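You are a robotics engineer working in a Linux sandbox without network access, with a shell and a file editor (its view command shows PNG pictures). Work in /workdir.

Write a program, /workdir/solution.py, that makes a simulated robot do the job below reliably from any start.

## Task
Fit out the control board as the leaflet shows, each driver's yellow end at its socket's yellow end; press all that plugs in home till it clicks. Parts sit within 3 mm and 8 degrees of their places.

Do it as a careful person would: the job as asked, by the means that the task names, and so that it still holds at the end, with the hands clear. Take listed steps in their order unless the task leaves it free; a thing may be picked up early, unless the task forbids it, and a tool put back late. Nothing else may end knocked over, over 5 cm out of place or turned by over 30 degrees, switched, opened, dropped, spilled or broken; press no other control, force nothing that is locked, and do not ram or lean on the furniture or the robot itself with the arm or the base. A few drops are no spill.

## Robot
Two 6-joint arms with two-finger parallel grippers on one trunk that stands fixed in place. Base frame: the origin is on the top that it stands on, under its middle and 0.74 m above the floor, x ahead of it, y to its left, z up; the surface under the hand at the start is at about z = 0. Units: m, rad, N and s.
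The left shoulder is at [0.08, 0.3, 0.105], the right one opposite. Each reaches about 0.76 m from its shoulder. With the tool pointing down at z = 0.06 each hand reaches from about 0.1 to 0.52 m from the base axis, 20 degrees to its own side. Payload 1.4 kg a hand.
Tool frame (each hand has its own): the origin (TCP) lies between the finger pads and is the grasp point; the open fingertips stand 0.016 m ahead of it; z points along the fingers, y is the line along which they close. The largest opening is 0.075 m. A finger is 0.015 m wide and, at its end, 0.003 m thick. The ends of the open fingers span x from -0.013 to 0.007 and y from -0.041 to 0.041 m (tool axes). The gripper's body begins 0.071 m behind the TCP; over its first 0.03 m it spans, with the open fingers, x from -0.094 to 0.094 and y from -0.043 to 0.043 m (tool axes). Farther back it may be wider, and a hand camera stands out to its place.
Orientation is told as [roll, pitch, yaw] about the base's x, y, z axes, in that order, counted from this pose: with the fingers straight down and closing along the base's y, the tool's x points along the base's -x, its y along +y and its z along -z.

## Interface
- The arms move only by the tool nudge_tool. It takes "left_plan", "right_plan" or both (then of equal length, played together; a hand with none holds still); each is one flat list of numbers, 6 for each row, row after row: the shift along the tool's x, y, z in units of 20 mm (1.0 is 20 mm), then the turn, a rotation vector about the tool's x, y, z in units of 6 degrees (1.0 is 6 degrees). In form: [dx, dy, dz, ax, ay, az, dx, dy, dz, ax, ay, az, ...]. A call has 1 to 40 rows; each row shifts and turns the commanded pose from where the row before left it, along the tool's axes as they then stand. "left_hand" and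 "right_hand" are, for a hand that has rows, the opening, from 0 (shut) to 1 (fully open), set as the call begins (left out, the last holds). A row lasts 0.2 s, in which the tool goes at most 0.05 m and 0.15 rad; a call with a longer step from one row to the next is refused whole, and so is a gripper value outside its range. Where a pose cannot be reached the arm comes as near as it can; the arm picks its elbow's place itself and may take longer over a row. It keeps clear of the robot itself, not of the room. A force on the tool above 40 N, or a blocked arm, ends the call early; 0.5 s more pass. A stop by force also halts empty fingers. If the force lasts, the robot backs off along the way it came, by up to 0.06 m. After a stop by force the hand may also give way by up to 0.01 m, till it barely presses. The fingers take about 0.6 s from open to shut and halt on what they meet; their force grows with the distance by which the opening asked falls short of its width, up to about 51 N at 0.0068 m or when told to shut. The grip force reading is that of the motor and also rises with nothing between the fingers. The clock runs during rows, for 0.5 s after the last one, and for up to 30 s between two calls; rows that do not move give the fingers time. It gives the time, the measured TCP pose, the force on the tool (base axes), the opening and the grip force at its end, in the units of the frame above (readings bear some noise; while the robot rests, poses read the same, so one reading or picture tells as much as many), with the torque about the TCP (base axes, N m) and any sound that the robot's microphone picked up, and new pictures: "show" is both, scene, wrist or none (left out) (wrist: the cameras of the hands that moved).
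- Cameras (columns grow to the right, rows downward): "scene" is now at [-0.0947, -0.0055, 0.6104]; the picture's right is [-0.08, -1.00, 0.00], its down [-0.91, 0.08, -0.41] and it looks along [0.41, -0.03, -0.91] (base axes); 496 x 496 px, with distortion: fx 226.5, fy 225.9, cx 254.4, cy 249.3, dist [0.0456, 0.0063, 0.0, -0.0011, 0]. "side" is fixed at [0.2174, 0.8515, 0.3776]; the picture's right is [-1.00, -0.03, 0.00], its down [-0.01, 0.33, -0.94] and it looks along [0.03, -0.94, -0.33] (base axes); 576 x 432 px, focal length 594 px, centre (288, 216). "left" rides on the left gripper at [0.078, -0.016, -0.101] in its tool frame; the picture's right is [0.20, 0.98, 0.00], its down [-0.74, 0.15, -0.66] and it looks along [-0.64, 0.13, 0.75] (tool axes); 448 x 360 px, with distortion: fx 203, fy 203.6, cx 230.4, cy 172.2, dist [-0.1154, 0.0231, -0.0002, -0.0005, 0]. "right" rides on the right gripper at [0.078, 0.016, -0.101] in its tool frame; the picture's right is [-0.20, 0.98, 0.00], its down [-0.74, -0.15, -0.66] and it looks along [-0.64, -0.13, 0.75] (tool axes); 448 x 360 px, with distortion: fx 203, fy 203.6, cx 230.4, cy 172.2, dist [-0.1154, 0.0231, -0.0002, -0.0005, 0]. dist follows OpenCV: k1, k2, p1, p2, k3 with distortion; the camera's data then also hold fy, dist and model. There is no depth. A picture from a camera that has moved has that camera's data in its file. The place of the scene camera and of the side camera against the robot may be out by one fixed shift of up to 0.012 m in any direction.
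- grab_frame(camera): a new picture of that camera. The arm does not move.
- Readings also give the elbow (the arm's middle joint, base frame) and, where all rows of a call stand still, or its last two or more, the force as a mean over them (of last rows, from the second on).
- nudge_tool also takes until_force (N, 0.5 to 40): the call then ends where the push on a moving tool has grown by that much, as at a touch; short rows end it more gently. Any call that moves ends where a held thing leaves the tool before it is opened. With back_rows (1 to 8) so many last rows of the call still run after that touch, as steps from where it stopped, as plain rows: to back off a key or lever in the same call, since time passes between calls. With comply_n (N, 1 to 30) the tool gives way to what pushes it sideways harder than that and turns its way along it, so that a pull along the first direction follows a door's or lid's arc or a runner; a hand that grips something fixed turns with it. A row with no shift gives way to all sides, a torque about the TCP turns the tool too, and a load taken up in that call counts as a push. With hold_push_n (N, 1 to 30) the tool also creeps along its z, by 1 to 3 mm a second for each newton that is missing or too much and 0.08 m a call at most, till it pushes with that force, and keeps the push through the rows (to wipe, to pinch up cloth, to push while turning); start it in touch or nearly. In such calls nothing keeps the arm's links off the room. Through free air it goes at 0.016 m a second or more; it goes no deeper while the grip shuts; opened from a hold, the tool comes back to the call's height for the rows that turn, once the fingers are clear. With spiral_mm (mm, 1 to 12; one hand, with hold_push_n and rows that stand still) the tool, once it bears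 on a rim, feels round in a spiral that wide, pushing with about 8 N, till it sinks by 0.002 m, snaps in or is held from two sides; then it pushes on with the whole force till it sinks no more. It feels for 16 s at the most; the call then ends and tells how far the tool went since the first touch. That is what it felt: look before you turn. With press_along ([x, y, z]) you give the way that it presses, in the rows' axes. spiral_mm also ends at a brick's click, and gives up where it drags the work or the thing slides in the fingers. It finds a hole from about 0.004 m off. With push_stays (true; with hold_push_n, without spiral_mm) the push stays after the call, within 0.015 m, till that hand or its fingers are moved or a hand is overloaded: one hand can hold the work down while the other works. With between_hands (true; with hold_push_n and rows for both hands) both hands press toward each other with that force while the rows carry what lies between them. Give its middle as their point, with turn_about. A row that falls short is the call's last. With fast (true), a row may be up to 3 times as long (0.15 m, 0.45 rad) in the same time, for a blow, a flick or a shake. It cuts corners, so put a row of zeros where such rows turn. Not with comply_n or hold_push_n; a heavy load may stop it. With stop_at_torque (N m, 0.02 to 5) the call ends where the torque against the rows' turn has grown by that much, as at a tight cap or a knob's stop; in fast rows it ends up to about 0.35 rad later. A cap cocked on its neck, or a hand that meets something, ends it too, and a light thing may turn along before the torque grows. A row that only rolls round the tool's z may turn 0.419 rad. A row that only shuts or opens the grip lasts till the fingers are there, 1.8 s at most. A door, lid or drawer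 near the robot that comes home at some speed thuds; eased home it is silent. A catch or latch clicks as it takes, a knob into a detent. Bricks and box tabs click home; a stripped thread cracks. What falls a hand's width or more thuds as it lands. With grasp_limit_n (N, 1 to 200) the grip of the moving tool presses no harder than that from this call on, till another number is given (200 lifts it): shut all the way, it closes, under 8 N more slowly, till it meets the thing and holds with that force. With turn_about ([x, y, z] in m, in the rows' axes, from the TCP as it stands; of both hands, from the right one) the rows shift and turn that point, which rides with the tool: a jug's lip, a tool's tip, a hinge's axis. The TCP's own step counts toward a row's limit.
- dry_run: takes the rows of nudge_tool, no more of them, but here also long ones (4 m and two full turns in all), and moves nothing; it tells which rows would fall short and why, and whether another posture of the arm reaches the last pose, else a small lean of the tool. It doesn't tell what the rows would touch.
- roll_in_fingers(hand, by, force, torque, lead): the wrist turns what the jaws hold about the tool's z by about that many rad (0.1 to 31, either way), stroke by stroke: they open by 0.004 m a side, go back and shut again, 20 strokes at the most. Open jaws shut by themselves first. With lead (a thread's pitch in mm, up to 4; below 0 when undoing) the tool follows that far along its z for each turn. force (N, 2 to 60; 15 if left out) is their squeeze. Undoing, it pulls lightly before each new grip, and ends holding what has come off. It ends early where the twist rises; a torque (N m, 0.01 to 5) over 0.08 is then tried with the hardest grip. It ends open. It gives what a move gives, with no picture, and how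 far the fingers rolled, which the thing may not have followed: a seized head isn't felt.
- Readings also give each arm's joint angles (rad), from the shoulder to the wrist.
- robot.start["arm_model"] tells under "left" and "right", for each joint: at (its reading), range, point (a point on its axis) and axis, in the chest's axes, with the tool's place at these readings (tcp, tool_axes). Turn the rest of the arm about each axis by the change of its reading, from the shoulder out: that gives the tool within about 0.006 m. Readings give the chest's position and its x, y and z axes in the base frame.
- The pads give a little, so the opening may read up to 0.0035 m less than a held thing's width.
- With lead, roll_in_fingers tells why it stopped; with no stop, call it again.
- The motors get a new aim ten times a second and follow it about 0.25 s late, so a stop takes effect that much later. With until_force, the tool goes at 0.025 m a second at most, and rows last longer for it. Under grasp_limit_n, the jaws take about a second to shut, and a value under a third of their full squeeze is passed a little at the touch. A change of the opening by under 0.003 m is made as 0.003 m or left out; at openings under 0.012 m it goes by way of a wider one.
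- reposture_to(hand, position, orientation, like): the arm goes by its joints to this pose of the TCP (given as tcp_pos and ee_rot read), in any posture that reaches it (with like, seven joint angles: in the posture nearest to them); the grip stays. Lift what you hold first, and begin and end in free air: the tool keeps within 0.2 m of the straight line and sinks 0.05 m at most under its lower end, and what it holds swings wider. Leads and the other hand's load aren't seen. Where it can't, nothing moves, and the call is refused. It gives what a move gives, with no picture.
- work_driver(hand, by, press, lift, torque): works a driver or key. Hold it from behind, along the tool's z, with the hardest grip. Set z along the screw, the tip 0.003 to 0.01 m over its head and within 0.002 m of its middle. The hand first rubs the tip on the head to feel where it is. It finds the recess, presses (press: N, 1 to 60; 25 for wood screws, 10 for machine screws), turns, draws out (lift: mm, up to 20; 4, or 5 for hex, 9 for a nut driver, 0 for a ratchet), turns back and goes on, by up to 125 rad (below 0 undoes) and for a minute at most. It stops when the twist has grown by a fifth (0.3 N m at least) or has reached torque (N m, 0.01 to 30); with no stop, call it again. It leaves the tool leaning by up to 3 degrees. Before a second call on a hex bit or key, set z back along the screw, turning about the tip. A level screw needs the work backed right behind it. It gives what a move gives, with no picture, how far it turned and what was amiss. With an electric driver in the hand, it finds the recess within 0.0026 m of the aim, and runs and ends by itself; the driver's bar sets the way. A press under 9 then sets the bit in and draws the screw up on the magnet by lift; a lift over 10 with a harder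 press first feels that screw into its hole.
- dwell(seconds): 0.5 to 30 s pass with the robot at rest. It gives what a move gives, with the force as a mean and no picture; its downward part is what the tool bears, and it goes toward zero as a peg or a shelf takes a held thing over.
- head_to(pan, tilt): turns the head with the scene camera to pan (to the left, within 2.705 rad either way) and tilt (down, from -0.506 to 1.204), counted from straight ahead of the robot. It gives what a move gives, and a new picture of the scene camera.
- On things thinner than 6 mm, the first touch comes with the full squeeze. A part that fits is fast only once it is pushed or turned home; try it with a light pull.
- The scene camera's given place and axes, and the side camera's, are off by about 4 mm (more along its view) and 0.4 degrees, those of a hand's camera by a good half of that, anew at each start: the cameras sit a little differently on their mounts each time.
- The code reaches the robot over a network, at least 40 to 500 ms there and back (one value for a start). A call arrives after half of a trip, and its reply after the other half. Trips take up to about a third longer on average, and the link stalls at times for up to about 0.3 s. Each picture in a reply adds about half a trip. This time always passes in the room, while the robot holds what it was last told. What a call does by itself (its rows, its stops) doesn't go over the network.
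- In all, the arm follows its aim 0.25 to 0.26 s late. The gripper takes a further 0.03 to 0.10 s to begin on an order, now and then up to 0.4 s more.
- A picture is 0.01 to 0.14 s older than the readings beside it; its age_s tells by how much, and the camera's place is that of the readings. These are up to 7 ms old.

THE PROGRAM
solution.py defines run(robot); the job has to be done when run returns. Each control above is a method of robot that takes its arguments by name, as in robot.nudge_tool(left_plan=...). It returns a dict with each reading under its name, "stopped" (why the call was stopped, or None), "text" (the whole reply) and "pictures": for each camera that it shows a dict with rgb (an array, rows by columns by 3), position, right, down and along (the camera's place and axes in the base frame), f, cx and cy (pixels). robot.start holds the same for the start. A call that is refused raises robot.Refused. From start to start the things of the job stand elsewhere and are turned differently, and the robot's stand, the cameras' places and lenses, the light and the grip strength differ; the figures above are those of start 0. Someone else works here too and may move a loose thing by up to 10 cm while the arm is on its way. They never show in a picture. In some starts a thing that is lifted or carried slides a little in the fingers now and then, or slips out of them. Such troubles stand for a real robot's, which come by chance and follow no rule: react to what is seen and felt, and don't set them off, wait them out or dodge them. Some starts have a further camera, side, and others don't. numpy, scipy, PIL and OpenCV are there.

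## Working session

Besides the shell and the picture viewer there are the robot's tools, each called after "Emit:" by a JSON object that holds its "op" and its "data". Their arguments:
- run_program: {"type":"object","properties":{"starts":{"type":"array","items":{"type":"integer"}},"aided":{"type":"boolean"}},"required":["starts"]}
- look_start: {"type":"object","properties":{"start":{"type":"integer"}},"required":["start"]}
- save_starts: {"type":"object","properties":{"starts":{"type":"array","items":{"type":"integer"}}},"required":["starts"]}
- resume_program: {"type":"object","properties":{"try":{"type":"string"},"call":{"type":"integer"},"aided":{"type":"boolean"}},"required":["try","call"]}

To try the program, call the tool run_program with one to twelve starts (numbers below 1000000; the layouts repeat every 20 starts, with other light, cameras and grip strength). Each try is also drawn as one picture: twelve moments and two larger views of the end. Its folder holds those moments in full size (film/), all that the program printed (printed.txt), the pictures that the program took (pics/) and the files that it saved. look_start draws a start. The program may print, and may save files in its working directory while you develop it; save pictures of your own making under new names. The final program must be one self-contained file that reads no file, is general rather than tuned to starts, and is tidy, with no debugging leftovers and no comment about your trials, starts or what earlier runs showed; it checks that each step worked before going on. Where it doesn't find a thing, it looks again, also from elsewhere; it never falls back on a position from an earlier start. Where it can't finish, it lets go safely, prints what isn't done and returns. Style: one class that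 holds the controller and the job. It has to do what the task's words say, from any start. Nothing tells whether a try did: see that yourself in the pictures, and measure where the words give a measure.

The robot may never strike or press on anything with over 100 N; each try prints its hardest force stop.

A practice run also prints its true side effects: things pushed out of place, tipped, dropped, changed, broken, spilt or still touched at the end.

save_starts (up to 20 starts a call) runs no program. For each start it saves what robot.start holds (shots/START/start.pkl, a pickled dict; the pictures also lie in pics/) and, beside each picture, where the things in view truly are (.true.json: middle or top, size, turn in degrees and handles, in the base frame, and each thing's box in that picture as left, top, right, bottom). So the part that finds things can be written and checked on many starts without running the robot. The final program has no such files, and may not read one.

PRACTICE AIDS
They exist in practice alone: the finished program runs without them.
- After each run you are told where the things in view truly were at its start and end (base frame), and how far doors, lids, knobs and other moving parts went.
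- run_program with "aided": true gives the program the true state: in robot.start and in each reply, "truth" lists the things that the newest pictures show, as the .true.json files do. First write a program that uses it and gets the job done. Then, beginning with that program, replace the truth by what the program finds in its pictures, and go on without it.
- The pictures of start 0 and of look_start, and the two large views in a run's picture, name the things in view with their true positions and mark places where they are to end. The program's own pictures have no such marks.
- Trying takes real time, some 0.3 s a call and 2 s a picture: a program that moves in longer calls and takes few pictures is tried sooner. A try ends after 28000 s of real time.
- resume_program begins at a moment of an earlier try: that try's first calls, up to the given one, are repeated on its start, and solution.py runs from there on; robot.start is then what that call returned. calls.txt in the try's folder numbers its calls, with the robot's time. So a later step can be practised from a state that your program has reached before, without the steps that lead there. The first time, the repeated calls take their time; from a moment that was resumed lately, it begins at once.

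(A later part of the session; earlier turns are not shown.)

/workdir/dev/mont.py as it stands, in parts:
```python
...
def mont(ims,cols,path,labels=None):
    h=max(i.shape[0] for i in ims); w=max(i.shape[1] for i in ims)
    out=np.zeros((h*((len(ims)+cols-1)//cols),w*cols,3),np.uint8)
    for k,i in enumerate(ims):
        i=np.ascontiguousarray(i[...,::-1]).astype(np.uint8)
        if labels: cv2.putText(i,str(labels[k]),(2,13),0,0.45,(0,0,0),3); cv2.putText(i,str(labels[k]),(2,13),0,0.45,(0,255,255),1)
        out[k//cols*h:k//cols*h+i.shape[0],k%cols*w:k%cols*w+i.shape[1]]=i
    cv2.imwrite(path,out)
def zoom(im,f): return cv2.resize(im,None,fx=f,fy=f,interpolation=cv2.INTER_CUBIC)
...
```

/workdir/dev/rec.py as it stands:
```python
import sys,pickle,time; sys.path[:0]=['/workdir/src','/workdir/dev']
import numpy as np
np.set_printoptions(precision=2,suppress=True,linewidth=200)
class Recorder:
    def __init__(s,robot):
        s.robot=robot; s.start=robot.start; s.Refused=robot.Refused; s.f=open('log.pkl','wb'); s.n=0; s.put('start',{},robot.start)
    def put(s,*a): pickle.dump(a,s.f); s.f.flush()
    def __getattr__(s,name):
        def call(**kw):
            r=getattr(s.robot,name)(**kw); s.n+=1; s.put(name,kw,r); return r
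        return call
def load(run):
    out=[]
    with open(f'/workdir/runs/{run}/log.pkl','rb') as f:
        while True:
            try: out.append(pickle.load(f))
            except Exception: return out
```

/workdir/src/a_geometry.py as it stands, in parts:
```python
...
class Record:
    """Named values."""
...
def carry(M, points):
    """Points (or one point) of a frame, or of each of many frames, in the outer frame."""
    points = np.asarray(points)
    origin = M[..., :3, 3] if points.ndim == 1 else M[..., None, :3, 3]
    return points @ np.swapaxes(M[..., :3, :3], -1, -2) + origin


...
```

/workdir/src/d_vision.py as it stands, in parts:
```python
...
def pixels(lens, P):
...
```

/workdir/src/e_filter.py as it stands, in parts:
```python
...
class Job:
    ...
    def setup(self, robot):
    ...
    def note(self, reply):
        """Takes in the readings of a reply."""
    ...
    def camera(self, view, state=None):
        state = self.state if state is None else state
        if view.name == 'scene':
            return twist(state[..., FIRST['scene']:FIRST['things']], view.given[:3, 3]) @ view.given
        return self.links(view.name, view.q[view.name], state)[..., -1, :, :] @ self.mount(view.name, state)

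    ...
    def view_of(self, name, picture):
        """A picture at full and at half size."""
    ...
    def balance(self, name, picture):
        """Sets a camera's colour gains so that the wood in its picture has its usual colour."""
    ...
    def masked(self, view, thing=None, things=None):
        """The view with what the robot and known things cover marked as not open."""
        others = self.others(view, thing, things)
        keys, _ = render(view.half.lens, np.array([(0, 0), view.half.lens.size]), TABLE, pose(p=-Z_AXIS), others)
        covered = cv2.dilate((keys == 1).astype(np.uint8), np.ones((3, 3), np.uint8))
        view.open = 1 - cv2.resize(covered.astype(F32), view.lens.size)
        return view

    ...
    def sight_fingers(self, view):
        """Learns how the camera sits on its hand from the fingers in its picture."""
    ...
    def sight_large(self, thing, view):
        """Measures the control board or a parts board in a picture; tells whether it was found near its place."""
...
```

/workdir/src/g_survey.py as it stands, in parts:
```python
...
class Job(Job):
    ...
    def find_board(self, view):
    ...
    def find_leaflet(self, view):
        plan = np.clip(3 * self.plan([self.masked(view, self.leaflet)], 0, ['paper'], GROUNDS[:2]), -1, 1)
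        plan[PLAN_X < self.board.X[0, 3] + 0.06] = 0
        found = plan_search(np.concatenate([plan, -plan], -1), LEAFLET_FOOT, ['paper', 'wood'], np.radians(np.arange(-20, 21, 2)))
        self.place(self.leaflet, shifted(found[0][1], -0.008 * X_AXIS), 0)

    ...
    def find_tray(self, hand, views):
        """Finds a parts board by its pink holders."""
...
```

Emit:
{"op": "run_program", "data": {"starts": [1,5,9,12,13,18,19], "aided": true}}

```text
start 1: the program ran to its end; ended at 212 s after 99 calls; force stops 0; side effects: none; picture: runs/011_start1/film.png
truly, at the start (base frame, m): control board middle [0.366, -0.05, 0.03], turned 10.0 degrees; fan bridge middle [0.517, -0.367, 0.025], turned -51.0 degrees; axis driver module middle [0.248, 0.265, 0.011], turned -176.0 degrees; axis driver module middle [0.519, 0.347, 0.011], turned 53.0 degrees; axis driver module middle [0.362, 0.16, 0.017], turned 169.0 degrees; axis driver module middle [0.468, 0.123, 0.008], turned -74.0 degrees; extruder driver module middle [0.552, 0.167, 0.012], turned 4.0 degrees; blade fuse middle [0.374, -0.261, 0.011], turned -104.0 degrees; blade fuse middle [0.356, -0.421, 0.011], turned -20.0 degrees; blade fuse middle [0.29, -0.202, 0.011], turned -179.0 degrees; bed relay middle [0.482, 0.25, 0.023], turned 22.0 degrees; radio card middle [0.452, 0.204, 0.033], turned -84.0 degrees; memory stick middle [0.337, -0.382, 0.02], turned -89.0 degrees; parts board middle [0.394, -0.302, 0.01], turned -89.0 degrees; parts board middle [0.387, 0.253, 0.01], turned -84.0 degrees; leaflet middle [0.668, -0.016, 0.133], turned -86.0 degrees
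truly, at the end (base frame, m): control board middle [0.366, -0.05, 0.03], turned 10.0 degrees; fan bridge middle [0.517, -0.367, 0.025], turned -51.0 degrees; axis driver module middle [0.248, 0.265, 0.011], turned -176.0 degrees; axis driver module middle [0.519, 0.347, 0.011], turned 53.0 degrees; axis driver module middle [0.362, 0.16, 0.017], turned 169.0 degrees; axis driver module middle [0.468, 0.123, 0.008], turned -74.0 degrees; extruder driver module middle [0.552, 0.167, 0.012], turned 4.0 degrees; blade fuse middle [0.374, -0.261, 0.011], turned -104.0 degrees; blade fuse middle [0.356, -0.421, 0.011], turned -20.0 degrees; blade fuse middle [0.29, -0.202, 0.011], turned -179.0 degrees; bed relay middle [0.482, 0.25, 0.023], turned 22.0 degrees; radio card middle [0.452, 0.204, 0.033], turned -84.0 degrees; memory stick middle [0.337, -0.382, 0.02], turned -89.0 degrees; parts board middle [0.394, -0.302, 0.01], turned -89.0 degrees; parts board middle [0.387, 0.253, 0.01], turned -84.0 degrees
cpu 11.371902279

start 5: the program ran to its end; ended at 227 s after 99 calls; force stops 0; side effects: none; picture: runs/011_start5/film.png
truly, at the start (base frame, m): control board middle [0.302, 0.039, 0.03], turned 109.0 degrees; fan bridge middle [0.453, -0.35, 0.02], turned 78.0 degrees; axis driver module middle [0.233, 0.43, 0.011], turned 97.0 degrees; axis driver module middle [0.215, 0.326, 0.01], turned 158.0 degrees; axis driver module middle [0.459, 0.275, 0.017], turned -97.0 degrees; axis driver module middle [0.309, 0.294, 0.017], turned -164.0 degrees; extruder driver module middle [0.242, 0.231, 0.017], turned -60.0 degrees; blade fuse middle [0.342, -0.174, 0.011], turned 105.0 degrees; blade fuse middle [0.236, -0.248, 0.011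], turned 11.0 degrees; blade fuse middle [0.244, -0.208, 0.011], turned -20.0 degrees; bed relay middle [0.392, 0.387, 0.023], turned 144.0 degrees; radio card middle [0.405, 0.25, 0.033], turned -90.0 degrees; memory stick middle [0.286, -0.343, 0.02], turned -88.0 degrees; parts board middle [0.345, 0.305, 0.01], turned -90.0 degrees; parts board middle [0.341, -0.261, 0.01], turned -88.0 degrees; leaflet middle [0.623, 0.045, 0.133], turned -92.0 degrees
truly, at the end (base frame, m): control board middle [0.302, 0.039, 0.03], turned 109.0 degrees; fan bridge middle [0.453, -0.35, 0.02], turned 78.0 degrees; axis driver module middle [0.233, 0.43, 0.011], turned 97.0 degrees; axis driver module middle [0.215, 0.326, 0.01], turned 158.0 degrees; axis driver module middle [0.459, 0.275, 0.017], turned -97.0 degrees; axis driver module middle [0.309, 0.294, 0.017], turned -164.0 degrees; extruder driver module middle [0.242, 0.231, 0.017], turned -60.0 degrees; blade fuse middle [0.342, -0.174, 0.011], turned 105.0 degrees; blade fuse middle [0.236, -0.248, 0.011], turned 11.0 degrees; blade fuse middle [0.244, -0.208, 0.011], turned -20.0 degrees; bed relay middle [0.392, 0.387, 0.023], turned 144.0 degrees; radio card middle [0.405, 0.25, 0.033], turned -90.0 degrees; memory stick middle [0.286, -0.343, 0.02], turned -88.0 degrees; parts board middle [0.345, 0.305, 0.01], turned -90.0 degrees; parts board middle [0.341, -0.261, 0.01], turned -88.0 degrees
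cpu 12.256335324

start 9: the program ran to its end; ended at 214 s after 99 calls; force stops 0; side effects: none; picture: runs/011_start9/film.png
truly, at the start (base frame, m): control board middle [0.385, 0.16, 0.03], turned 89.0 degrees; fan bridge middle [0.456, -0.211, 0.019], turned 72.0 degrees; axis driver module middle [0.243, 0.496, 0.017], turned -86.0 degrees; axis driver module middle [0.187, 0.406, 0.008], turned -120.0 degrees; axis driver module middle [0.37, 0.435, 0.017], turned 48.0 degrees; axis driver module middle [0.488, 0.397, 0.011], turned -2.0 degrees; extruder driver module middle [0.449, 0.361, 0.017], turned 18.0 degrees; blade fuse middle [0.298, -0.032, 0.011], turned 102.0 degrees; blade fuse middle [0.216, -0.135, 0.002], turned 62.0 degrees; blade fuse middle [0.228, -0.08, 0.011], turned 152.0 degrees; bed relay middle [0.377, 0.484, 0.023], turned 13.0 degrees; radio card middle [0.404, 0.355, 0.033], turned -91.0 degrees; memory stick middle [0.293, -0.225, 0.02], turned -88.0 degrees; parts board middle [0.348, -0.143, 0.01], turned -88.0 degrees; parts board middle [0.345, 0.411, 0.01], turned -91.0 degrees
truly, at the end (base frame, m): control board middle [0.385, 0.16, 0.03], turned 89.0 degrees; fan bridge middle [0.456, -0.211, 0.019], turned 72.0 degrees; axis driver module middle [0.243, 0.496, 0.017], turned -86.0 degrees; axis driver module middle [0.187, 0.406, 0.008], turned -120.0 degrees; axis driver module middle [0.37, 0.435, 0.017], turned 48.0 degrees; axis driver module middle [0.488, 0.397, 0.011], turned -2.0 degrees; extruder driver module middle [0.449, 0.361, 0.017], turned 18.0 degrees; blade fuse middle [0.298, -0.032, 0.011], turned 102.0 degrees; blade fuse middle [0.216, -0.135, 0.002],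 turned 62.0 degrees; blade fuse middle [0.228, -0.08, 0.011], turned 152.0 degrees; bed relay middle [0.377, 0.484, 0.023], turned 13.0 degrees; radio card middle [0.404, 0.355, 0.033], turned -91.0 degrees; memory stick middle [0.293, -0.225, 0.02], turned -88.0 degrees; parts board middle [0.345, 0.411, 0.01], turned -91.0 degrees; parts board middle [0.348, -0.143, 0.01], turned -88.0 degrees; leaflet middle [0.625, 0.22, 0.133], turned -90.0 degrees
cpu 12.257337009

start 12: the program ran to its end; ended at 214 s after 99 calls; force stops 0; side effects: none; picture: runs/011_start12/film.png
truly, at the start (base frame, m): control board middle [0.338, -0.081, 0.03], turned 89.0 degrees; fan bridge middle [0.428, -0.411, 0.029], turned 110.0 degrees; axis driver module middle [0.256, 0.229, 0.017], turned 78.0 degrees; axis driver module middle [0.273, 0.318, 0.008], turned -40.0 degrees; axis driver module middle [0.218, 0.144, 0.011], turned -161.0 degrees; axis driver module middle [0.385, 0.208, 0.017], turned 138.0 degrees; extruder driver module middle [0.345, 0.299, 0.017], turned 133.0 degrees; blade fuse middle [0.223, -0.323, 0.002], turned -155.0 degrees; blade fuse middle [0.319, -0.373, 0.011], turned -123.0 degrees; blade fuse middle [0.335, -0.267, 0.011], turned -178.0 degrees; bed relay middle [0.446, 0.306, 0.023], turned 65.0 degrees; radio card middle [0.408, 0.151, 0.033], turned -87.0 degrees; memory stick middle [0.298, -0.441, 0.02], turned -96.0 degrees; parts board middle [0.364, -0.367, 0.01], turned -96.0 degrees; parts board middle [0.346, 0.203, 0.01], turned -87.0 degrees; leaflet middle [0.619, -0.073, 0.133], turned -90.0 degrees
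truly, at the end (base frame, m): control board middle [0.338, -0.081, 0.03], turned 89.0 degrees; fan bridge middle [0.428, -0.411, 0.029], turned 110.0 degrees; axis driver module middle [0.256, 0.229, 0.017], turned 78.0 degrees; axis driver module middle [0.243, 0.371, 0.008], turned -49.0 degrees; axis driver module middle [0.218, 0.144, 0.011], turned -161.0 degrees; axis driver module middle [0.385, 0.208, 0.017], turned 138.0 degrees; extruder driver module middle [0.345, 0.299, 0.017], turned 133.0 degrees; blade fuse middle [0.223, -0.323, 0.002], turned -155.0 degrees; blade fuse middle [0.319, -0.373, 0.011], turned -123.0 degrees; blade fuse middle [0.335, -0.267, 0.011], turned -178.0 degrees; bed relay middle [0.446, 0.306, 0.023], turned 65.0 degrees; radio card middle [0.408, 0.151, 0.033], turned -87.0 degrees; memory stick middle [0.298, -0.441, 0.02], turned -96.0 degrees; parts board middle [0.364, -0.367, 0.01], turned -96.0 degrees; parts board middle [0.346, 0.203, 0.01], turned -87.0 degrees
cpu 12.34002656

start 13: the program ran to its end; ended at 245 s after 99 calls; force stops 0; side effects: none; picture: runs/011_start13/film.png
truly, at the start (base frame, m): control board middle [0.397, 0.116, 0.03], turned -166.0 degrees; fan bridge middle [0.515, -0.23, 0.029], turned -85.0 degrees; axis driver module middle [0.255, 0.361, 0.011], turned -162.0 degrees; axis driver module middle [0.471, 0.344, 0.017], turned 37.0 degrees; axis driver module middle [0.377, 0.321, 0.017], turned 10.0 degrees; axis driver module middle [0.423, 0.382, 0.017], turned -61.0 degrees; extruder driver module middle [0.381, 0.476, 0.011], turned 59.0 degrees; blade fuse middle [0.33, -0.104, 0.011], turned -55.0 degrees; blade fuse middle [0.461,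 -0.248, 0.011], turned 65.0 degrees; blade fuse middle [0.313, -0.053, 0.002], turned 155.0 degrees; bed relay middle [0.526, 0.437, 0.02], turned 0.0 degrees; radio card middle [0.455, 0.3, 0.033], turned -90.0 degrees; memory stick middle [0.349, -0.297, 0.02], turned -86.0 degrees; parts board middle [0.395, 0.355, 0.01], turned -90.0 degrees; parts board middle [0.401, -0.213, 0.01], turned -86.0 degrees; leaflet middle [0.676, 0.102, 0.133], turned -89.0 degrees
truly, at the end (base frame, m): control board middle [0.397, 0.116, 0.03], turned -166.0 degrees; fan bridge middle [0.515, -0.23, 0.029], turned -85.0 degrees; axis driver module middle [0.255, 0.361, 0.011], turned -162.0 degrees; axis driver module middle [0.471, 0.344, 0.017], turned 37.0 degrees; axis driver module middle [0.377, 0.321, 0.017], turned 10.0 degrees; axis driver module middle [0.423, 0.382, 0.017], turned -61.0 degrees; extruder driver module middle [0.381, 0.476, 0.011], turned 59.0 degrees; blade fuse middle [0.33, -0.104, 0.011], turned -55.0 degrees; blade fuse middle [0.461, -0.248, 0.011], turned 65.0 degrees; blade fuse middle [0.313, -0.053, 0.002], turned 155.0 degrees; bed relay middle [0.526, 0.437, 0.02], turned 0.0 degrees; radio card middle [0.455, 0.3, 0.033], turned -90.0 degrees; memory stick middle [0.349, -0.297, 0.02], turned -86.0 degrees; parts board middle [0.395, 0.355, 0.01], turned -90.0 degrees; parts board middle [0.401, -0.213, 0.01], turned -86.0 degrees
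cpu 12.720583086

start 18: the program ran to its end; ended at 213 s after 99 calls; force stops 0; side effects: none; picture: runs/011_start18/film.png
truly, at the start (base frame, m): control board middle [0.427, 0.086, 0.03], turned -176.0 degrees; fan bridge middle [0.515, -0.214, 0.025], turned -24.0 degrees; axis driver module middle [0.246, 0.448, 0.008], turned -37.0 degrees; axis driver module middle [0.398, 0.318, 0.017], turned 42.0 degrees; axis driver module middle [0.46, 0.474, 0.011], turned 86.0 degrees; axis driver module middle [0.521, 0.341, 0.013], turned 0.0 degrees; extruder driver module middle [0.304, 0.229, 0.01], turned -95.0 degrees; blade fuse middle [0.283, -0.138, 0.011], turned 7.0 degrees; blade fuse middle [0.46, -0.115, 0.011], turned -27.0 degrees; blade fuse middle [0.305, -0.044, 0.002], turned 47.0 degrees; bed relay middle [0.377, 0.45, 0.023], turned 77.0 degrees; radio card middle [0.455, 0.3, 0.033], turned -90.0 degrees; memory stick middle [0.337, -0.285, 0.02], turned -90.0 degrees; parts board middle [0.395, 0.355, 0.01], turned -90.0 degrees; parts board middle [0.395, -0.205, 0.01], turned -90.0 degrees; leaflet middle [0.681, 0.109, 0.133], turned -90.0 degrees
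truly, at the end (base frame, m): control board middle [0.427, 0.086, 0.03], turned -176.0 degrees; fan bridge middle [0.515, -0.214, 0.025], turned -24.0 degrees; axis driver module middle [0.246, 0.448, 0.008], turned -37.0 degrees; axis driver module middle [0.398, 0.318, 0.017], turned 42.0 degrees; axis driver module middle [0.46, 0.474, 0.011], turned 86.0 degrees; axis driver module middle [0.521, 0.341, 0.013], turned 0.0 degrees; extruder driver module middle [0.304, 0.229, 0.01], turned -95.0 degrees; blade fuse middle [0.283, -0.138, 0.011], turned 7.0 degrees; blade fuse middle [0.46, -0.115, 0.011], turned -27.0 degrees; blade fuse middle [0.305, -0.044, 0.002], turned 47.0 degrees; bed relay middle [0.377, 0.45, 0.023], turned 77.0 degrees; radio card middle [0.455, 0.3, 0.033], turned -90.0 degrees; memory stick middle [0.337, -0.285, 0.02], turned -90.0 degrees; parts board middle [0.395, 0.355, 0.01], turned -90.0 degrees; parts board middle [0.395, -0.205, 0.01], turned -90.0 degrees
cpu 12.760461417

start 19: the program ran to its end; ended at 242 s after 99 calls; force stops 0; side effects: none; picture: runs/011_start19/film.png
truly, at the start (base frame, m): control board middle [0.281, -0.071, 0.03], turned -36.0 degrees; fan bridge middle [0.392, -0.43, 0.025], turned -57.0 degrees; axis driver module middle [0.183, 0.334, 0.01], turned 98.0 degrees; axis driver module middle [0.247, 0.322, 0.012], turned 90.0 degrees; axis driver module middle [0.386, 0.303, 0.017], turned 149.0 degrees; axis driver module middle [0.184, 0.158, 0.017], turned 175.0 degrees; extruder driver module middle [0.398, 0.193, 0.017], turned 177.0 degrees; blade fuse middle [0.275, -0.328, 0.011], turned 21.0 degrees; blade fuse middle [0.302, -0.271, 0.011],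 turned -86.0 degrees; blade fuse middle [0.266, -0.28, 0.011], turned 120.0 degrees; bed relay middle [0.244, 0.111, 0.023], turned -87.0 degrees; radio card middle [0.355, 0.15, 0.033], turned -90.0 degrees; memory stick middle [0.237, -0.435, 0.02], turned -90.0 degrees; parts board middle [0.295, -0.355, 0.01], turned -90.0 degrees; parts board middle [0.295, 0.205, 0.01], turned -90.0 degrees; leaflet middle [0.573, -0.08, 0.133], turned -89.0 degrees
truly, at the end (base frame, m): control board middle [0.281, -0.071, 0.03], turned -36.0 degrees; fan bridge middle [0.392, -0.43, 0.025], turned -57.0 degrees; axis driver module middle [0.183, 0.334, 0.01], turned 98.0 degrees; axis driver module middle [0.247, 0.322, 0.012], turned 90.0 degrees; axis driver module middle [0.386, 0.303, 0.017], turned 149.0 degrees; axis driver module middle [0.184, 0.158, 0.017], turned 175.0 degrees; extruder driver module middle [0.398, 0.193, 0.017], turned 177.0 degrees; blade fuse middle [0.275, -0.328, 0.011], turned 21.0 degrees; blade fuse middle [0.302, -0.271, 0.011], turned -86.0 degrees; blade fuse middle [0.266, -0.28, 0.011], turned 120.0 degrees; bed relay middle [0.244, 0.111, 0.023], turned -87.0 degrees; radio card middle [0.355, 0.15, 0.033], turned -90.0 degrees; memory stick middle [0.237, -0.435, 0.02], turned -90.0 degrees; parts board middle [0.295, -0.355, 0.01], turned -90.0 degrees; parts board middle [0.295, 0.205, 0.01], turned -90.0 degrees; leaflet middle [0.573, -0.08, 0.133], turned -89.0 degrees
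cpu 13.10261658
```

```bash
cd /workdir; cat > dev/prep11.py <<'E'
from rec import *
from g_survey import *
import copy
class Replay:
    def __init__(s,L): s.L=[l for l in L[1:]]; s.start=L[0][2]; s.k=0
    def __getattr__(s,n):
        def call(**kw):
            s.k+=1; return s.L[s.k-1][2]
        return call
for s in map(int,sys.argv[1:]):
    L=load(f'011_start{s}'); st=L[0][2]; j=Job(); j.setup(Record(start=st)); P=st['pictures']; j.log=lambda *a:None
    for n in ('scene',)+HANDS: j.balance(n,P[n])
    v=j.view_of('scene',P['scene']); j.find_board(v); j.find_leaflet(v); V={'left':[],'right':[],'scene':[]}; items={}
    for k,(n,kw,r) in enumerate(L[1:],1):
        if n=='tag': items.setdefault(str(kw['t']),(kw['t'],[]))[1].append(v)
        if 'time_s' in r: j.note(r)
        for c,p in r.get('pictures',{}).items():
            v=j.view_of(c,p); j.sight_large(j.board,v); V[c].append(j.masked(v,things=[j.board,j.leaflet]))
            if len(V[c])==5:
                m=j.view_of(c,dict(p,rgb=np.mean([u.rgb for u in V[c]],0)/j.gains[c])); j.sight_fingers(m)
                j.find_tray(c,V[c]+V['scene']); r=[j.sight_large(j.trays[c],u) for u in V[c]]
            if len(V[c])>5: j.sight_large(j.trays[c],v)
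    j.sweep=V['scene']+V['left'][:5]+V['right'][:5]; del j.log
    pickle.dump((j,list(items.values())),open(f'/tmp/p11_{s}.pkl','wb'))
E
python3 dev/prep11.py 1 5 9 12 & python3 dev/prep11.py 13 18 19; wait; cat > dev/t12.py <<'E'
from rec import *
from mont import *
from g_survey import *
ims=[]
for s in map(int,sys.argv[1:]):
    j,items=pickle.load(open(f'/tmp/p11_{s}.pkl','rb'))
    for t,views in items:
        if t['name']=='fan bridge': continue
        for v in views:
            p=carry(inv(j.camera(v)),t['centre']); px=pixels(v.lens,p); ims.append(zoom(np.clip(cv2.getRectSubPix(v.rgb,(68,68),tuple(px)),0,255).astype(np.uint8),2))
mont(ims,12,'v/a.png')
E
python3 dev/t12.py 1 9 18
```

```text
(no output)
```

View /workdir/v/a.png

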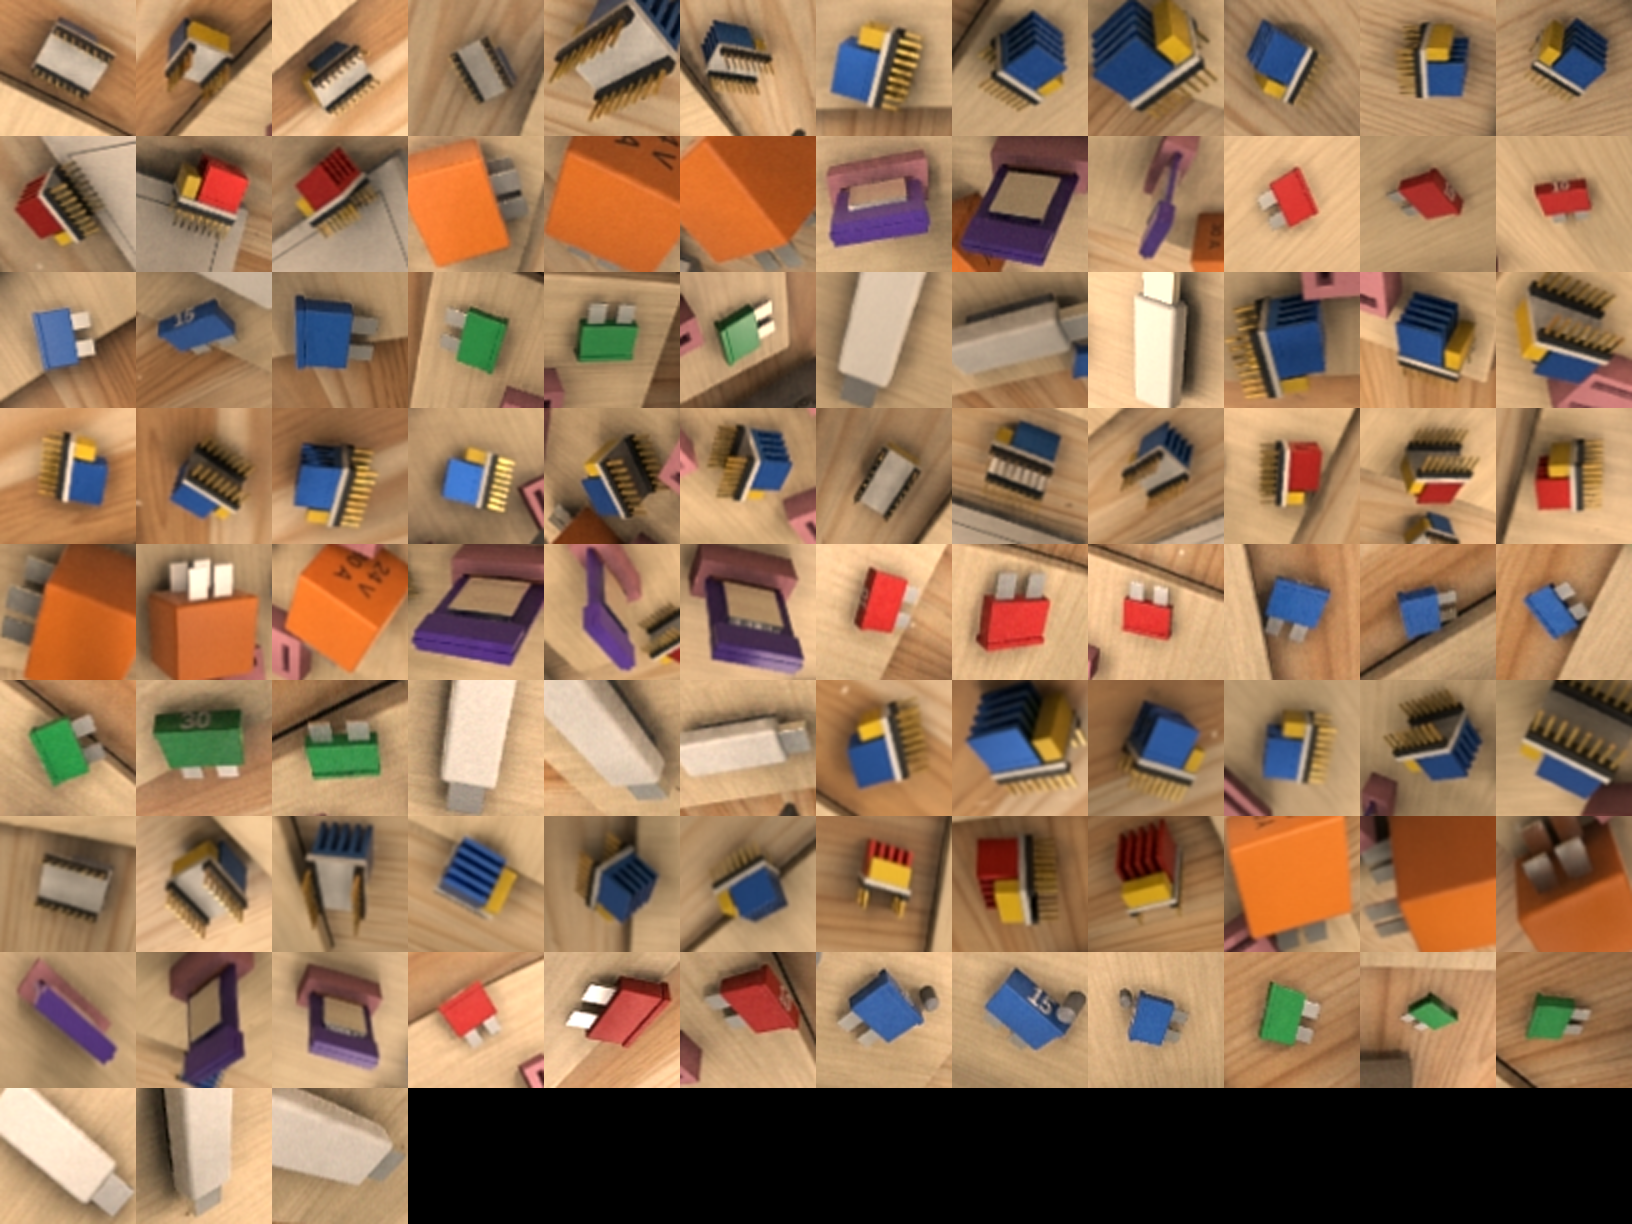

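```bash
cd /workdir; ls; wc -l src/*.py dev/*.py; ls runs; ls /tmp/*.pkl
```

```text
dev
pics
runs
shots
solution.py
src
start0
v
   190 src/a_geometry.py
    97 src/b_shapes.py
   157 src/c_models.py
   352 src/d_vision.py
   215 src/e_filter.py
   129 src/f_motion.py
    86 src/g_survey.py
    12 dev/armerr.py
    22 dev/armerr2.py
    69 dev/base.py
    74 dev/fake.py
    38 dev/fitb.py
    19 dev/fitb2.py
    10 dev/fitb3.py
    14 dev/fitb4.py
    15 dev/fitf.py
    40 dev/fitf2.py
    25 dev/fitp.py
    32 dev/fitt.py
    69 dev/models.py
    20 dev/mont.py
    24 dev/prep11.py
    17 dev/rec.py
    15 dev/rect.py
    22 dev/replay4.py
    30 dev/shapefit.py
    17 dev/surv.py
    12 dev/t1.py
     8 dev/t10.py
     8 dev/t11.py
    11 dev/t12.py
    10 dev/t2.py
    12 dev/t3.py
     7 dev/t4.py
    24 dev/t5.py
    27 dev/t6.py
    13 dev/t7.py
    24 dev/t8.py
    32 dev/t9.py
    24 dev/tcoarse.py
    19 dev/tcol.py
     6 dev/tfake.py
    11 dev/tfing.py
    18 dev/tleaf.py
    44 dev/tour.py
    13 dev/tplan.py
   250 dev/vis.py
  2383 total
002_start1
003_start0
004_start0
005_start0
005_start2
005_start4
006_start0
007_start0
007_start3
008_start0
008_start3
009_start0
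009_start16
009_start18
009_start3
009_start7
009_start9
010_start3
010_start7
010_start9
011_start1
011_start12
011_start13
011_start18
011_start19
011_start5
011_start9
/tmp/p11_1.pkl
/tmp/p11_12.pkl
/tmp/p11_13.pkl
/tmp/p11_18.pkl
/tmp/p11_19.pkl
/tmp/p11_5.pkl
/tmp/p11_9.pkl
```

```bash
cd /workdir; cat src/a_geometry.py src/b_shapes.py
```

```text
"""Fits out the control board with two arms.

Everything is found by matching drawn models against the pictures. One Kalman filter holds the places of all
things and the errors of both arms. A part that lies the wrong way for its socket is passed from hand to hand
till one hand can plug it in. Models are written in mm; all else is in m, rad and N.
"""
import cv2
import numpy as np

F32 = np.float32
MM = 1e-3
X_AXIS, Y_AXIS, Z_AXIS = np.eye(3)
SKEW = -np.cross(np.eye(3)[:, None], np.eye(3)).reshape(3, 9)
DOWN = np.diag([-1.0, 1.0, -1.0])


class Record:
    """Named values."""

    def __init__(self, **values):
        vars(self).update(values)


# ---------------------------------------------------------------- poses

def norm(v):
    return np.linalg.norm(v, axis=-1)


def unit(v):
    return np.asarray(v, float) / norm(v)[..., None]


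def rot(v):
    """Rotation matrices of rotation vectors."""
    v = np.asarray(v, float)
    angle = norm(v)[..., None, None] + 1e-12
    cross = (v @ SKEW).reshape(v.shape + (3,))
    return np.eye(3) + np.sin(angle) / angle * cross + (1 - np.cos(angle)) / angle ** 2 * (cross @ cross)


def spin(axis, angle):
    return rot(np.multiply.outer(angle, axis))


def turn_of(R):
    """Rotation vectors of rotation matrices."""
    vectors = [cv2.Rodrigues(r)[0] for r in np.reshape(R, (-1, 3, 3))]
    return np.reshape(vectors, R.shape[:-1])


def facing(d):
    """A rotation whose z axis is d."""
    d = unit(d)
    x = unit(np.cross(np.where(abs(d[..., 1:2]) < 0.9, Y_AXIS, X_AXIS), d))
    return np.stack([x, np.cross(d, x), d], -1)


def pose(R=np.eye(3), p=(0, 0, 0)):
    M = np.zeros(np.broadcast_shapes(np.shape(R)[:-2], np.shape(p)[:-1]) + (4, 4))
    M[..., :3, :3], M[..., :3, 3], M[..., 3, 3] = R, p, 1
    return M


def shifted(M, d):
    return pose(M[..., :3, :3], M[..., :3, 3] + d)


def inv(M):
    R = np.swapaxes(M[..., :3, :3], -1, -2)
    return pose(R, -(R @ M[..., :3, 3:])[..., 0])


def carry(M, points):
    """Points (or one point) of a frame, or of each of many frames, in the outer frame."""
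    points = np.asarray(points)
    origin = M[..., :3, 3] if points.ndim == 1 else M[..., None, :3, 3]
    return points @ np.swapaxes(M[..., :3, :3], -1, -2) + origin


def twist(d, pivot):
    """The motion that turns by d[3:] about the pivot and shifts by d[:3]."""
    R = rot(d[..., 3:])
    return pose(R, d[..., :3] + pivot - R @ pivot)


def gap(A, B, pivot):
    """The twist about the pivot that takes B to A."""
    D = A @ inv(B)
    return np.concatenate([carry(D, pivot) - pivot, turn_of(D[..., :3, :3])], -1)


def straight(A, B, step=0.03, turn=0.12):
    """Poses on the straight way from A to B."""
    d = gap(B, A, A[:3, 3])
    rows = max(1, int(np.ceil(max(norm(d[:3]) / step, norm(d[3:]) / turn))))
    return twist(np.linspace(0, 1, rows + 1)[:, None] * d, A[:3, 3]) @ A


def scatter(shift, turn, R=np.eye(3)):
    """Covariance of a twist with these deviations along the axes of R."""
    axes = np.kron(np.eye(2), R)
    return axes @ np.diag(np.r_[np.broadcast_to(shift, 3), np.broadcast_to(turn, 3)] ** 2) @ axes.T


def cheapest_way(cost):
    """The cheapest chain of at most six steps from node 0 to node 1, or None."""
    total, ways = cost[0].copy(), [[0, k] for k in range(len(cost))]
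    for _ in range(5):
        longer = total[:, None] + cost
        ways = [ways[j] + [k] if longer[j, k] < total[k] else ways[k] for k, j in enumerate(longer.argmin(0))]
        total = np.minimum(total, longer.min(0))
    return ways[1] if np.isfinite(total[1]) else None


# ---------------------------------------------------------------- arms

HANDS = ('left', 'right')
OTHER = {'left': 'right', 'right': 'left'}
SIDE = {'left': 1, 'right': -1}
SHOULDER, UPPER_ARM, FOREARM, WRIST = 0.02, 0.264, 0.25224, 0.074
TOOL = np.array([0.044, 0, 0.1663])
JOINT_AXES = np.array([Z_AXIS, Y_AXIS, Y_AXIS, Y_AXIS, X_AXIS, Z_AXIS])
LINKS = np.array([SHOULDER * X_AXIS, UPPER_ARM * Z_AXIS, FOREARM * Z_AXIS, WRIST * Z_AXIS, 0 * Z_AXIS, TOOL])
LINK_MASSES = np.array([0, 1.3, 0.9, 0.45, 0.35, 0.7])
JOINT_LOW = np.array([-2.5, -1.5359, 0.25, -1.2957, -1.45, -2.0595])
JOINT_HIGH = np.array([2.5, 2.0595, 2.8141, 1.7760, 1.45, 2.0595])
FULL_OPENING = 0.075


def arm_base(hand):
    return np.array([0.06, 0.3 * SIDE[hand], 0.105])


def link_frames(hand, q):
    """The frames at the six joints, each turned with its link, and last that of the tool."""
    turns, M, frames = pose(rot(q[..., None] * JOINT_AXES)), pose(p=arm_base(hand)), []
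    for k, link in enumerate(pose(p=LINKS)):
        frames.append(M @ turns[..., k, :, :])
        M = frames[-1] @ link
    return np.stack(frames + [M], -3)


def tool_at(hand, q):
    return link_frames(hand, q)[..., -1, :, :]


def joints_for(hand, M):
    """Joint angles for tool poses, and the room left to the nearest limit (below 0: out of reach)."""
    R = M[..., :3, :3]
    wrist, z = M[..., :3, 3] - R @ TOOL - arm_base(hand), R[..., 2]
    swing = np.arctan2(wrist[..., 1], wrist[..., 0])
    c, s = np.cos(swing), np.sin(swing)
    pitch = np.arctan2(-c * z[..., 0] - s * z[..., 1], -z[..., 2]) + np.pi
    yaw = np.arcsin(np.clip(s * z[..., 0] - c * z[..., 1], -1, 1))
    axis = np.stack([c * np.cos(pitch), s * np.cos(pitch), -np.sin(pitch)], -1)
    roll = -np.arctan2((axis * R[..., 1]).sum(-1), (axis * R[..., 0]).sum(-1))
    out = norm(wrist[..., :2]) - SHOULDER - WRIST * np.sin(pitch)
    up = wrist[..., 2] - WRIST * np.cos(pitch)
    stretch = (out ** 2 + up ** 2 - UPPER_ARM ** 2 - FOREARM ** 2) / (2 * UPPER_ARM * FOREARM)
    elbow = np.arccos(np.clip(stretch, -1, 1))
    lift = np.arctan2(out, up) - np.arctan2(FOREARM * np.sin(elbow), UPPER_ARM + FOREARM * np.cos(elbow))
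    q = np.stack([swing, lift, elbow, pitch - lift - elbow, yaw, roll], -1)
    return q, np.minimum(q - JOINT_LOW, JOINT_HIGH - q).min(-1) - np.maximum(stretch - 1, 0)


def gravity_torques(hand, q):
    frames = link_frames(hand, q)
    joints = frames[..., :6, :3, 3]
    centres = joints + (frames[..., :6, :3, :3] @ (LINKS / 2)[..., None])[..., 0]
    moment = np.cumsum((centres * LINK_MASSES[:, None])[..., ::-1, :], -2)[..., ::-1, :]
    lever = moment - joints * np.cumsum(LINK_MASSES[::-1])[::-1, None]
    axes = (frames[..., :6, :3, :3] @ JOINT_AXES[..., None])[..., 0]
    return 9.81 * (axes[..., 1] * lever[..., 0] - axes[..., 0] * lever[..., 1])


def rows_for(path):
    """The plan of nudge_tool that leads along tool poses."""
    steps = inv(path[:-1]) @ path[1:]
    return np.c_[steps[:, :3, 3] / 0.02, turn_of(steps[:, :3, :3]) / np.radians(6)]


def tool_reading(reply, hand):
    roll, pitch, yaw = reply[hand + '_ee_rot']
    return pose(spin(Z_AXIS, yaw) @ spin(Y_AXIS, pitch) @ spin(X_AXIS, roll) @ DOWN, reply[hand + '_tcp_pos'])


def camera_reading(picture):
    u, _, vt = np.linalg.svd(np.array([picture['right'], picture['down'], picture['along']]).T)
    return pose(u @ vt, picture['position'])
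from a_geometry import *


# ---------------------------------------------------------------- shapes

PAINT = dict(
    unknown=(0, 0, 0), blue=(48, 100, 185), red=(160, 32, 30), yellow=(215, 175, 55), white=(210, 205, 198),
    black=(40, 38, 38), gold=(170, 135, 55), steel=(170, 168, 165), orange=(232, 120, 45), purple=(85, 42, 135),
    green=(55, 150, 70), scarlet=(210, 50, 48), pcb=(45, 95, 60), case=(150, 150, 155), slot=(15, 15, 15),
    cream=(205, 195, 170), terminal=(65, 135, 80), pink=(215, 135, 150), grey=(135, 135, 142),
    ply=(225, 186, 140), paper=(218, 193, 166), wood=(205, 160, 115), ivory=(205, 198, 190), finger=(62, 58, 55))


def span(centre, size):
    return centre - size / 2, centre + size / 2


def piece(verts, normals, sides, paint):
    verts, normals = np.array(verts) * MM, unit(normals)
    return Record(verts=verts, normals=normals, offsets=(verts @ normals.T).max(0), sides=sides, paint=paint)


def wedge(low, high, paint='unknown'):
    """The body between two rectangles, each (z, x0, x1, y0, y1)."""
    k = np.subtract(high[1:], low[1:]) / (high[0] - low[0])
    normals = [[-1, 0, k[0]], [1, 0, -k[1]], [0, -1, k[2]], [0, 1, -k[3]], [0, 0, -1], [0, 0, 1]]
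    return piece([[x, y, r[0]] for r in (low, high) for x in r[1:3] for y in r[3:]], normals, range(6), paint)


def block(x, y, z, paint='unknown'):
    return wedge((z[0], *x, *y), (z[1], *x, *y), paint)


def rod(x, y, radius, z, paint, faces=10):
    angles = np.arange(faces) * 2 * np.pi / faces
    corner = radius / np.sqrt(np.sinc(2 / faces))
    verts = [[x + corner * np.cos(a), y + corner * np.sin(a), h] for a in angles + np.pi / faces for h in z]
    normals = np.r_[np.c_[np.cos(angles), np.sin(angles), 0 * angles], [-Z_AXIS, Z_AXIS]]
    return piece(verts, normals, [6] * faces + [4, 5], paint)


def solid(pieces, bounds=None, **more):
    """A shape of convex pieces; bounds are six-sided pieces that stand for it in collision checks.

    Faces of one paint that look the same way share a key, as they share their shade. Key 0 is the background,
    key 1 what cannot be predicted.
    """
    keys = [('wood', -1), ('unknown', 0)]
    for p in pieces:
        own = [(p.paint, side * (p.paint != 'unknown')) for side in p.sides]
        keys += [k for k in dict.fromkeys(own) if k not in keys]
        p.ids = np.array([keys.index(k) for k in own], np.uint8)
    verts = np.vstack([p.verts for p in pieces])
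    middle = (verts.min(0) + verts.max(0)) / 2
    names = sorted({k[0] for k in keys[2:]})
    bounds = bounds or pieces
    shape = Record(
        pieces=pieces, keys=keys, verts=verts, middle=middle, radius=norm(verts - middle).max(), names=names,
        firsts=np.cumsum([0] + [len(p.verts) for p in pieces[:-1]]), stencils=None,
        colours=np.array([PAINT[k[0]] for k in keys], F32),
        named=np.array([[paint == name and side >= 0 for name in names] for paint, side in keys], F32),
        planes=np.array([np.c_[p.normals, -p.offsets] for p in bounds]), corners=np.array([p.verts for p in bounds]))
    shape.skin = skin(shape.corners, shape.radius / 6) if 'kind' in more else None
    vars(shape).update(more)
    return shape


def walls_of(shape, X):
    """The bounds of a shape at a pose: their planes and their corners."""
    return shape.planes @ inv(X), carry(X, shape.corners)


def joined(walls):
    return tuple(np.concatenate(part) for part in zip(*walls))


def clearance(walls, points, radii=0, beyond=0.03):
    """How far each set of balls stays off the walls, counted up to a distance."""
    planes, corners = walls
    flat = points.reshape(-1, 3)
    reach = beyond + np.max(radii)
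    near = ((corners.min(1) < flat.max(0) + reach) & (corners.max(1) > flat.min(0) - reach)).all(1)
    coords, room = np.vstack([flat.T, np.ones(len(flat))]).astype(F32), np.full(len(flat), reach, F32)
    for sides in planes[near].astype(F32):
        np.minimum(room, (sides @ coords).max(0), out=room)
    return np.minimum((room.reshape(points.shape[:-1]) - radii).min(-1), beyond)


def skin(corners, step):
    """Points on the surface of six-sided pieces."""
    points = []
    for c in np.reshape(corners, (-1, 2, 2, 2, 3)):
        counts = [int(norm(np.diff(c, axis=k)).max() / step) + 2 for k in range(3)]
        w = [np.linspace([1, 0], [0, 1], n) for n in counts]
        inner = np.pad(np.ones(np.subtract(counts, 2), bool), 1)
        points.append(np.einsum('ai,bj,ck,ijkd->abcd', *w, c)[~inner])
    return np.vstack(points)
```

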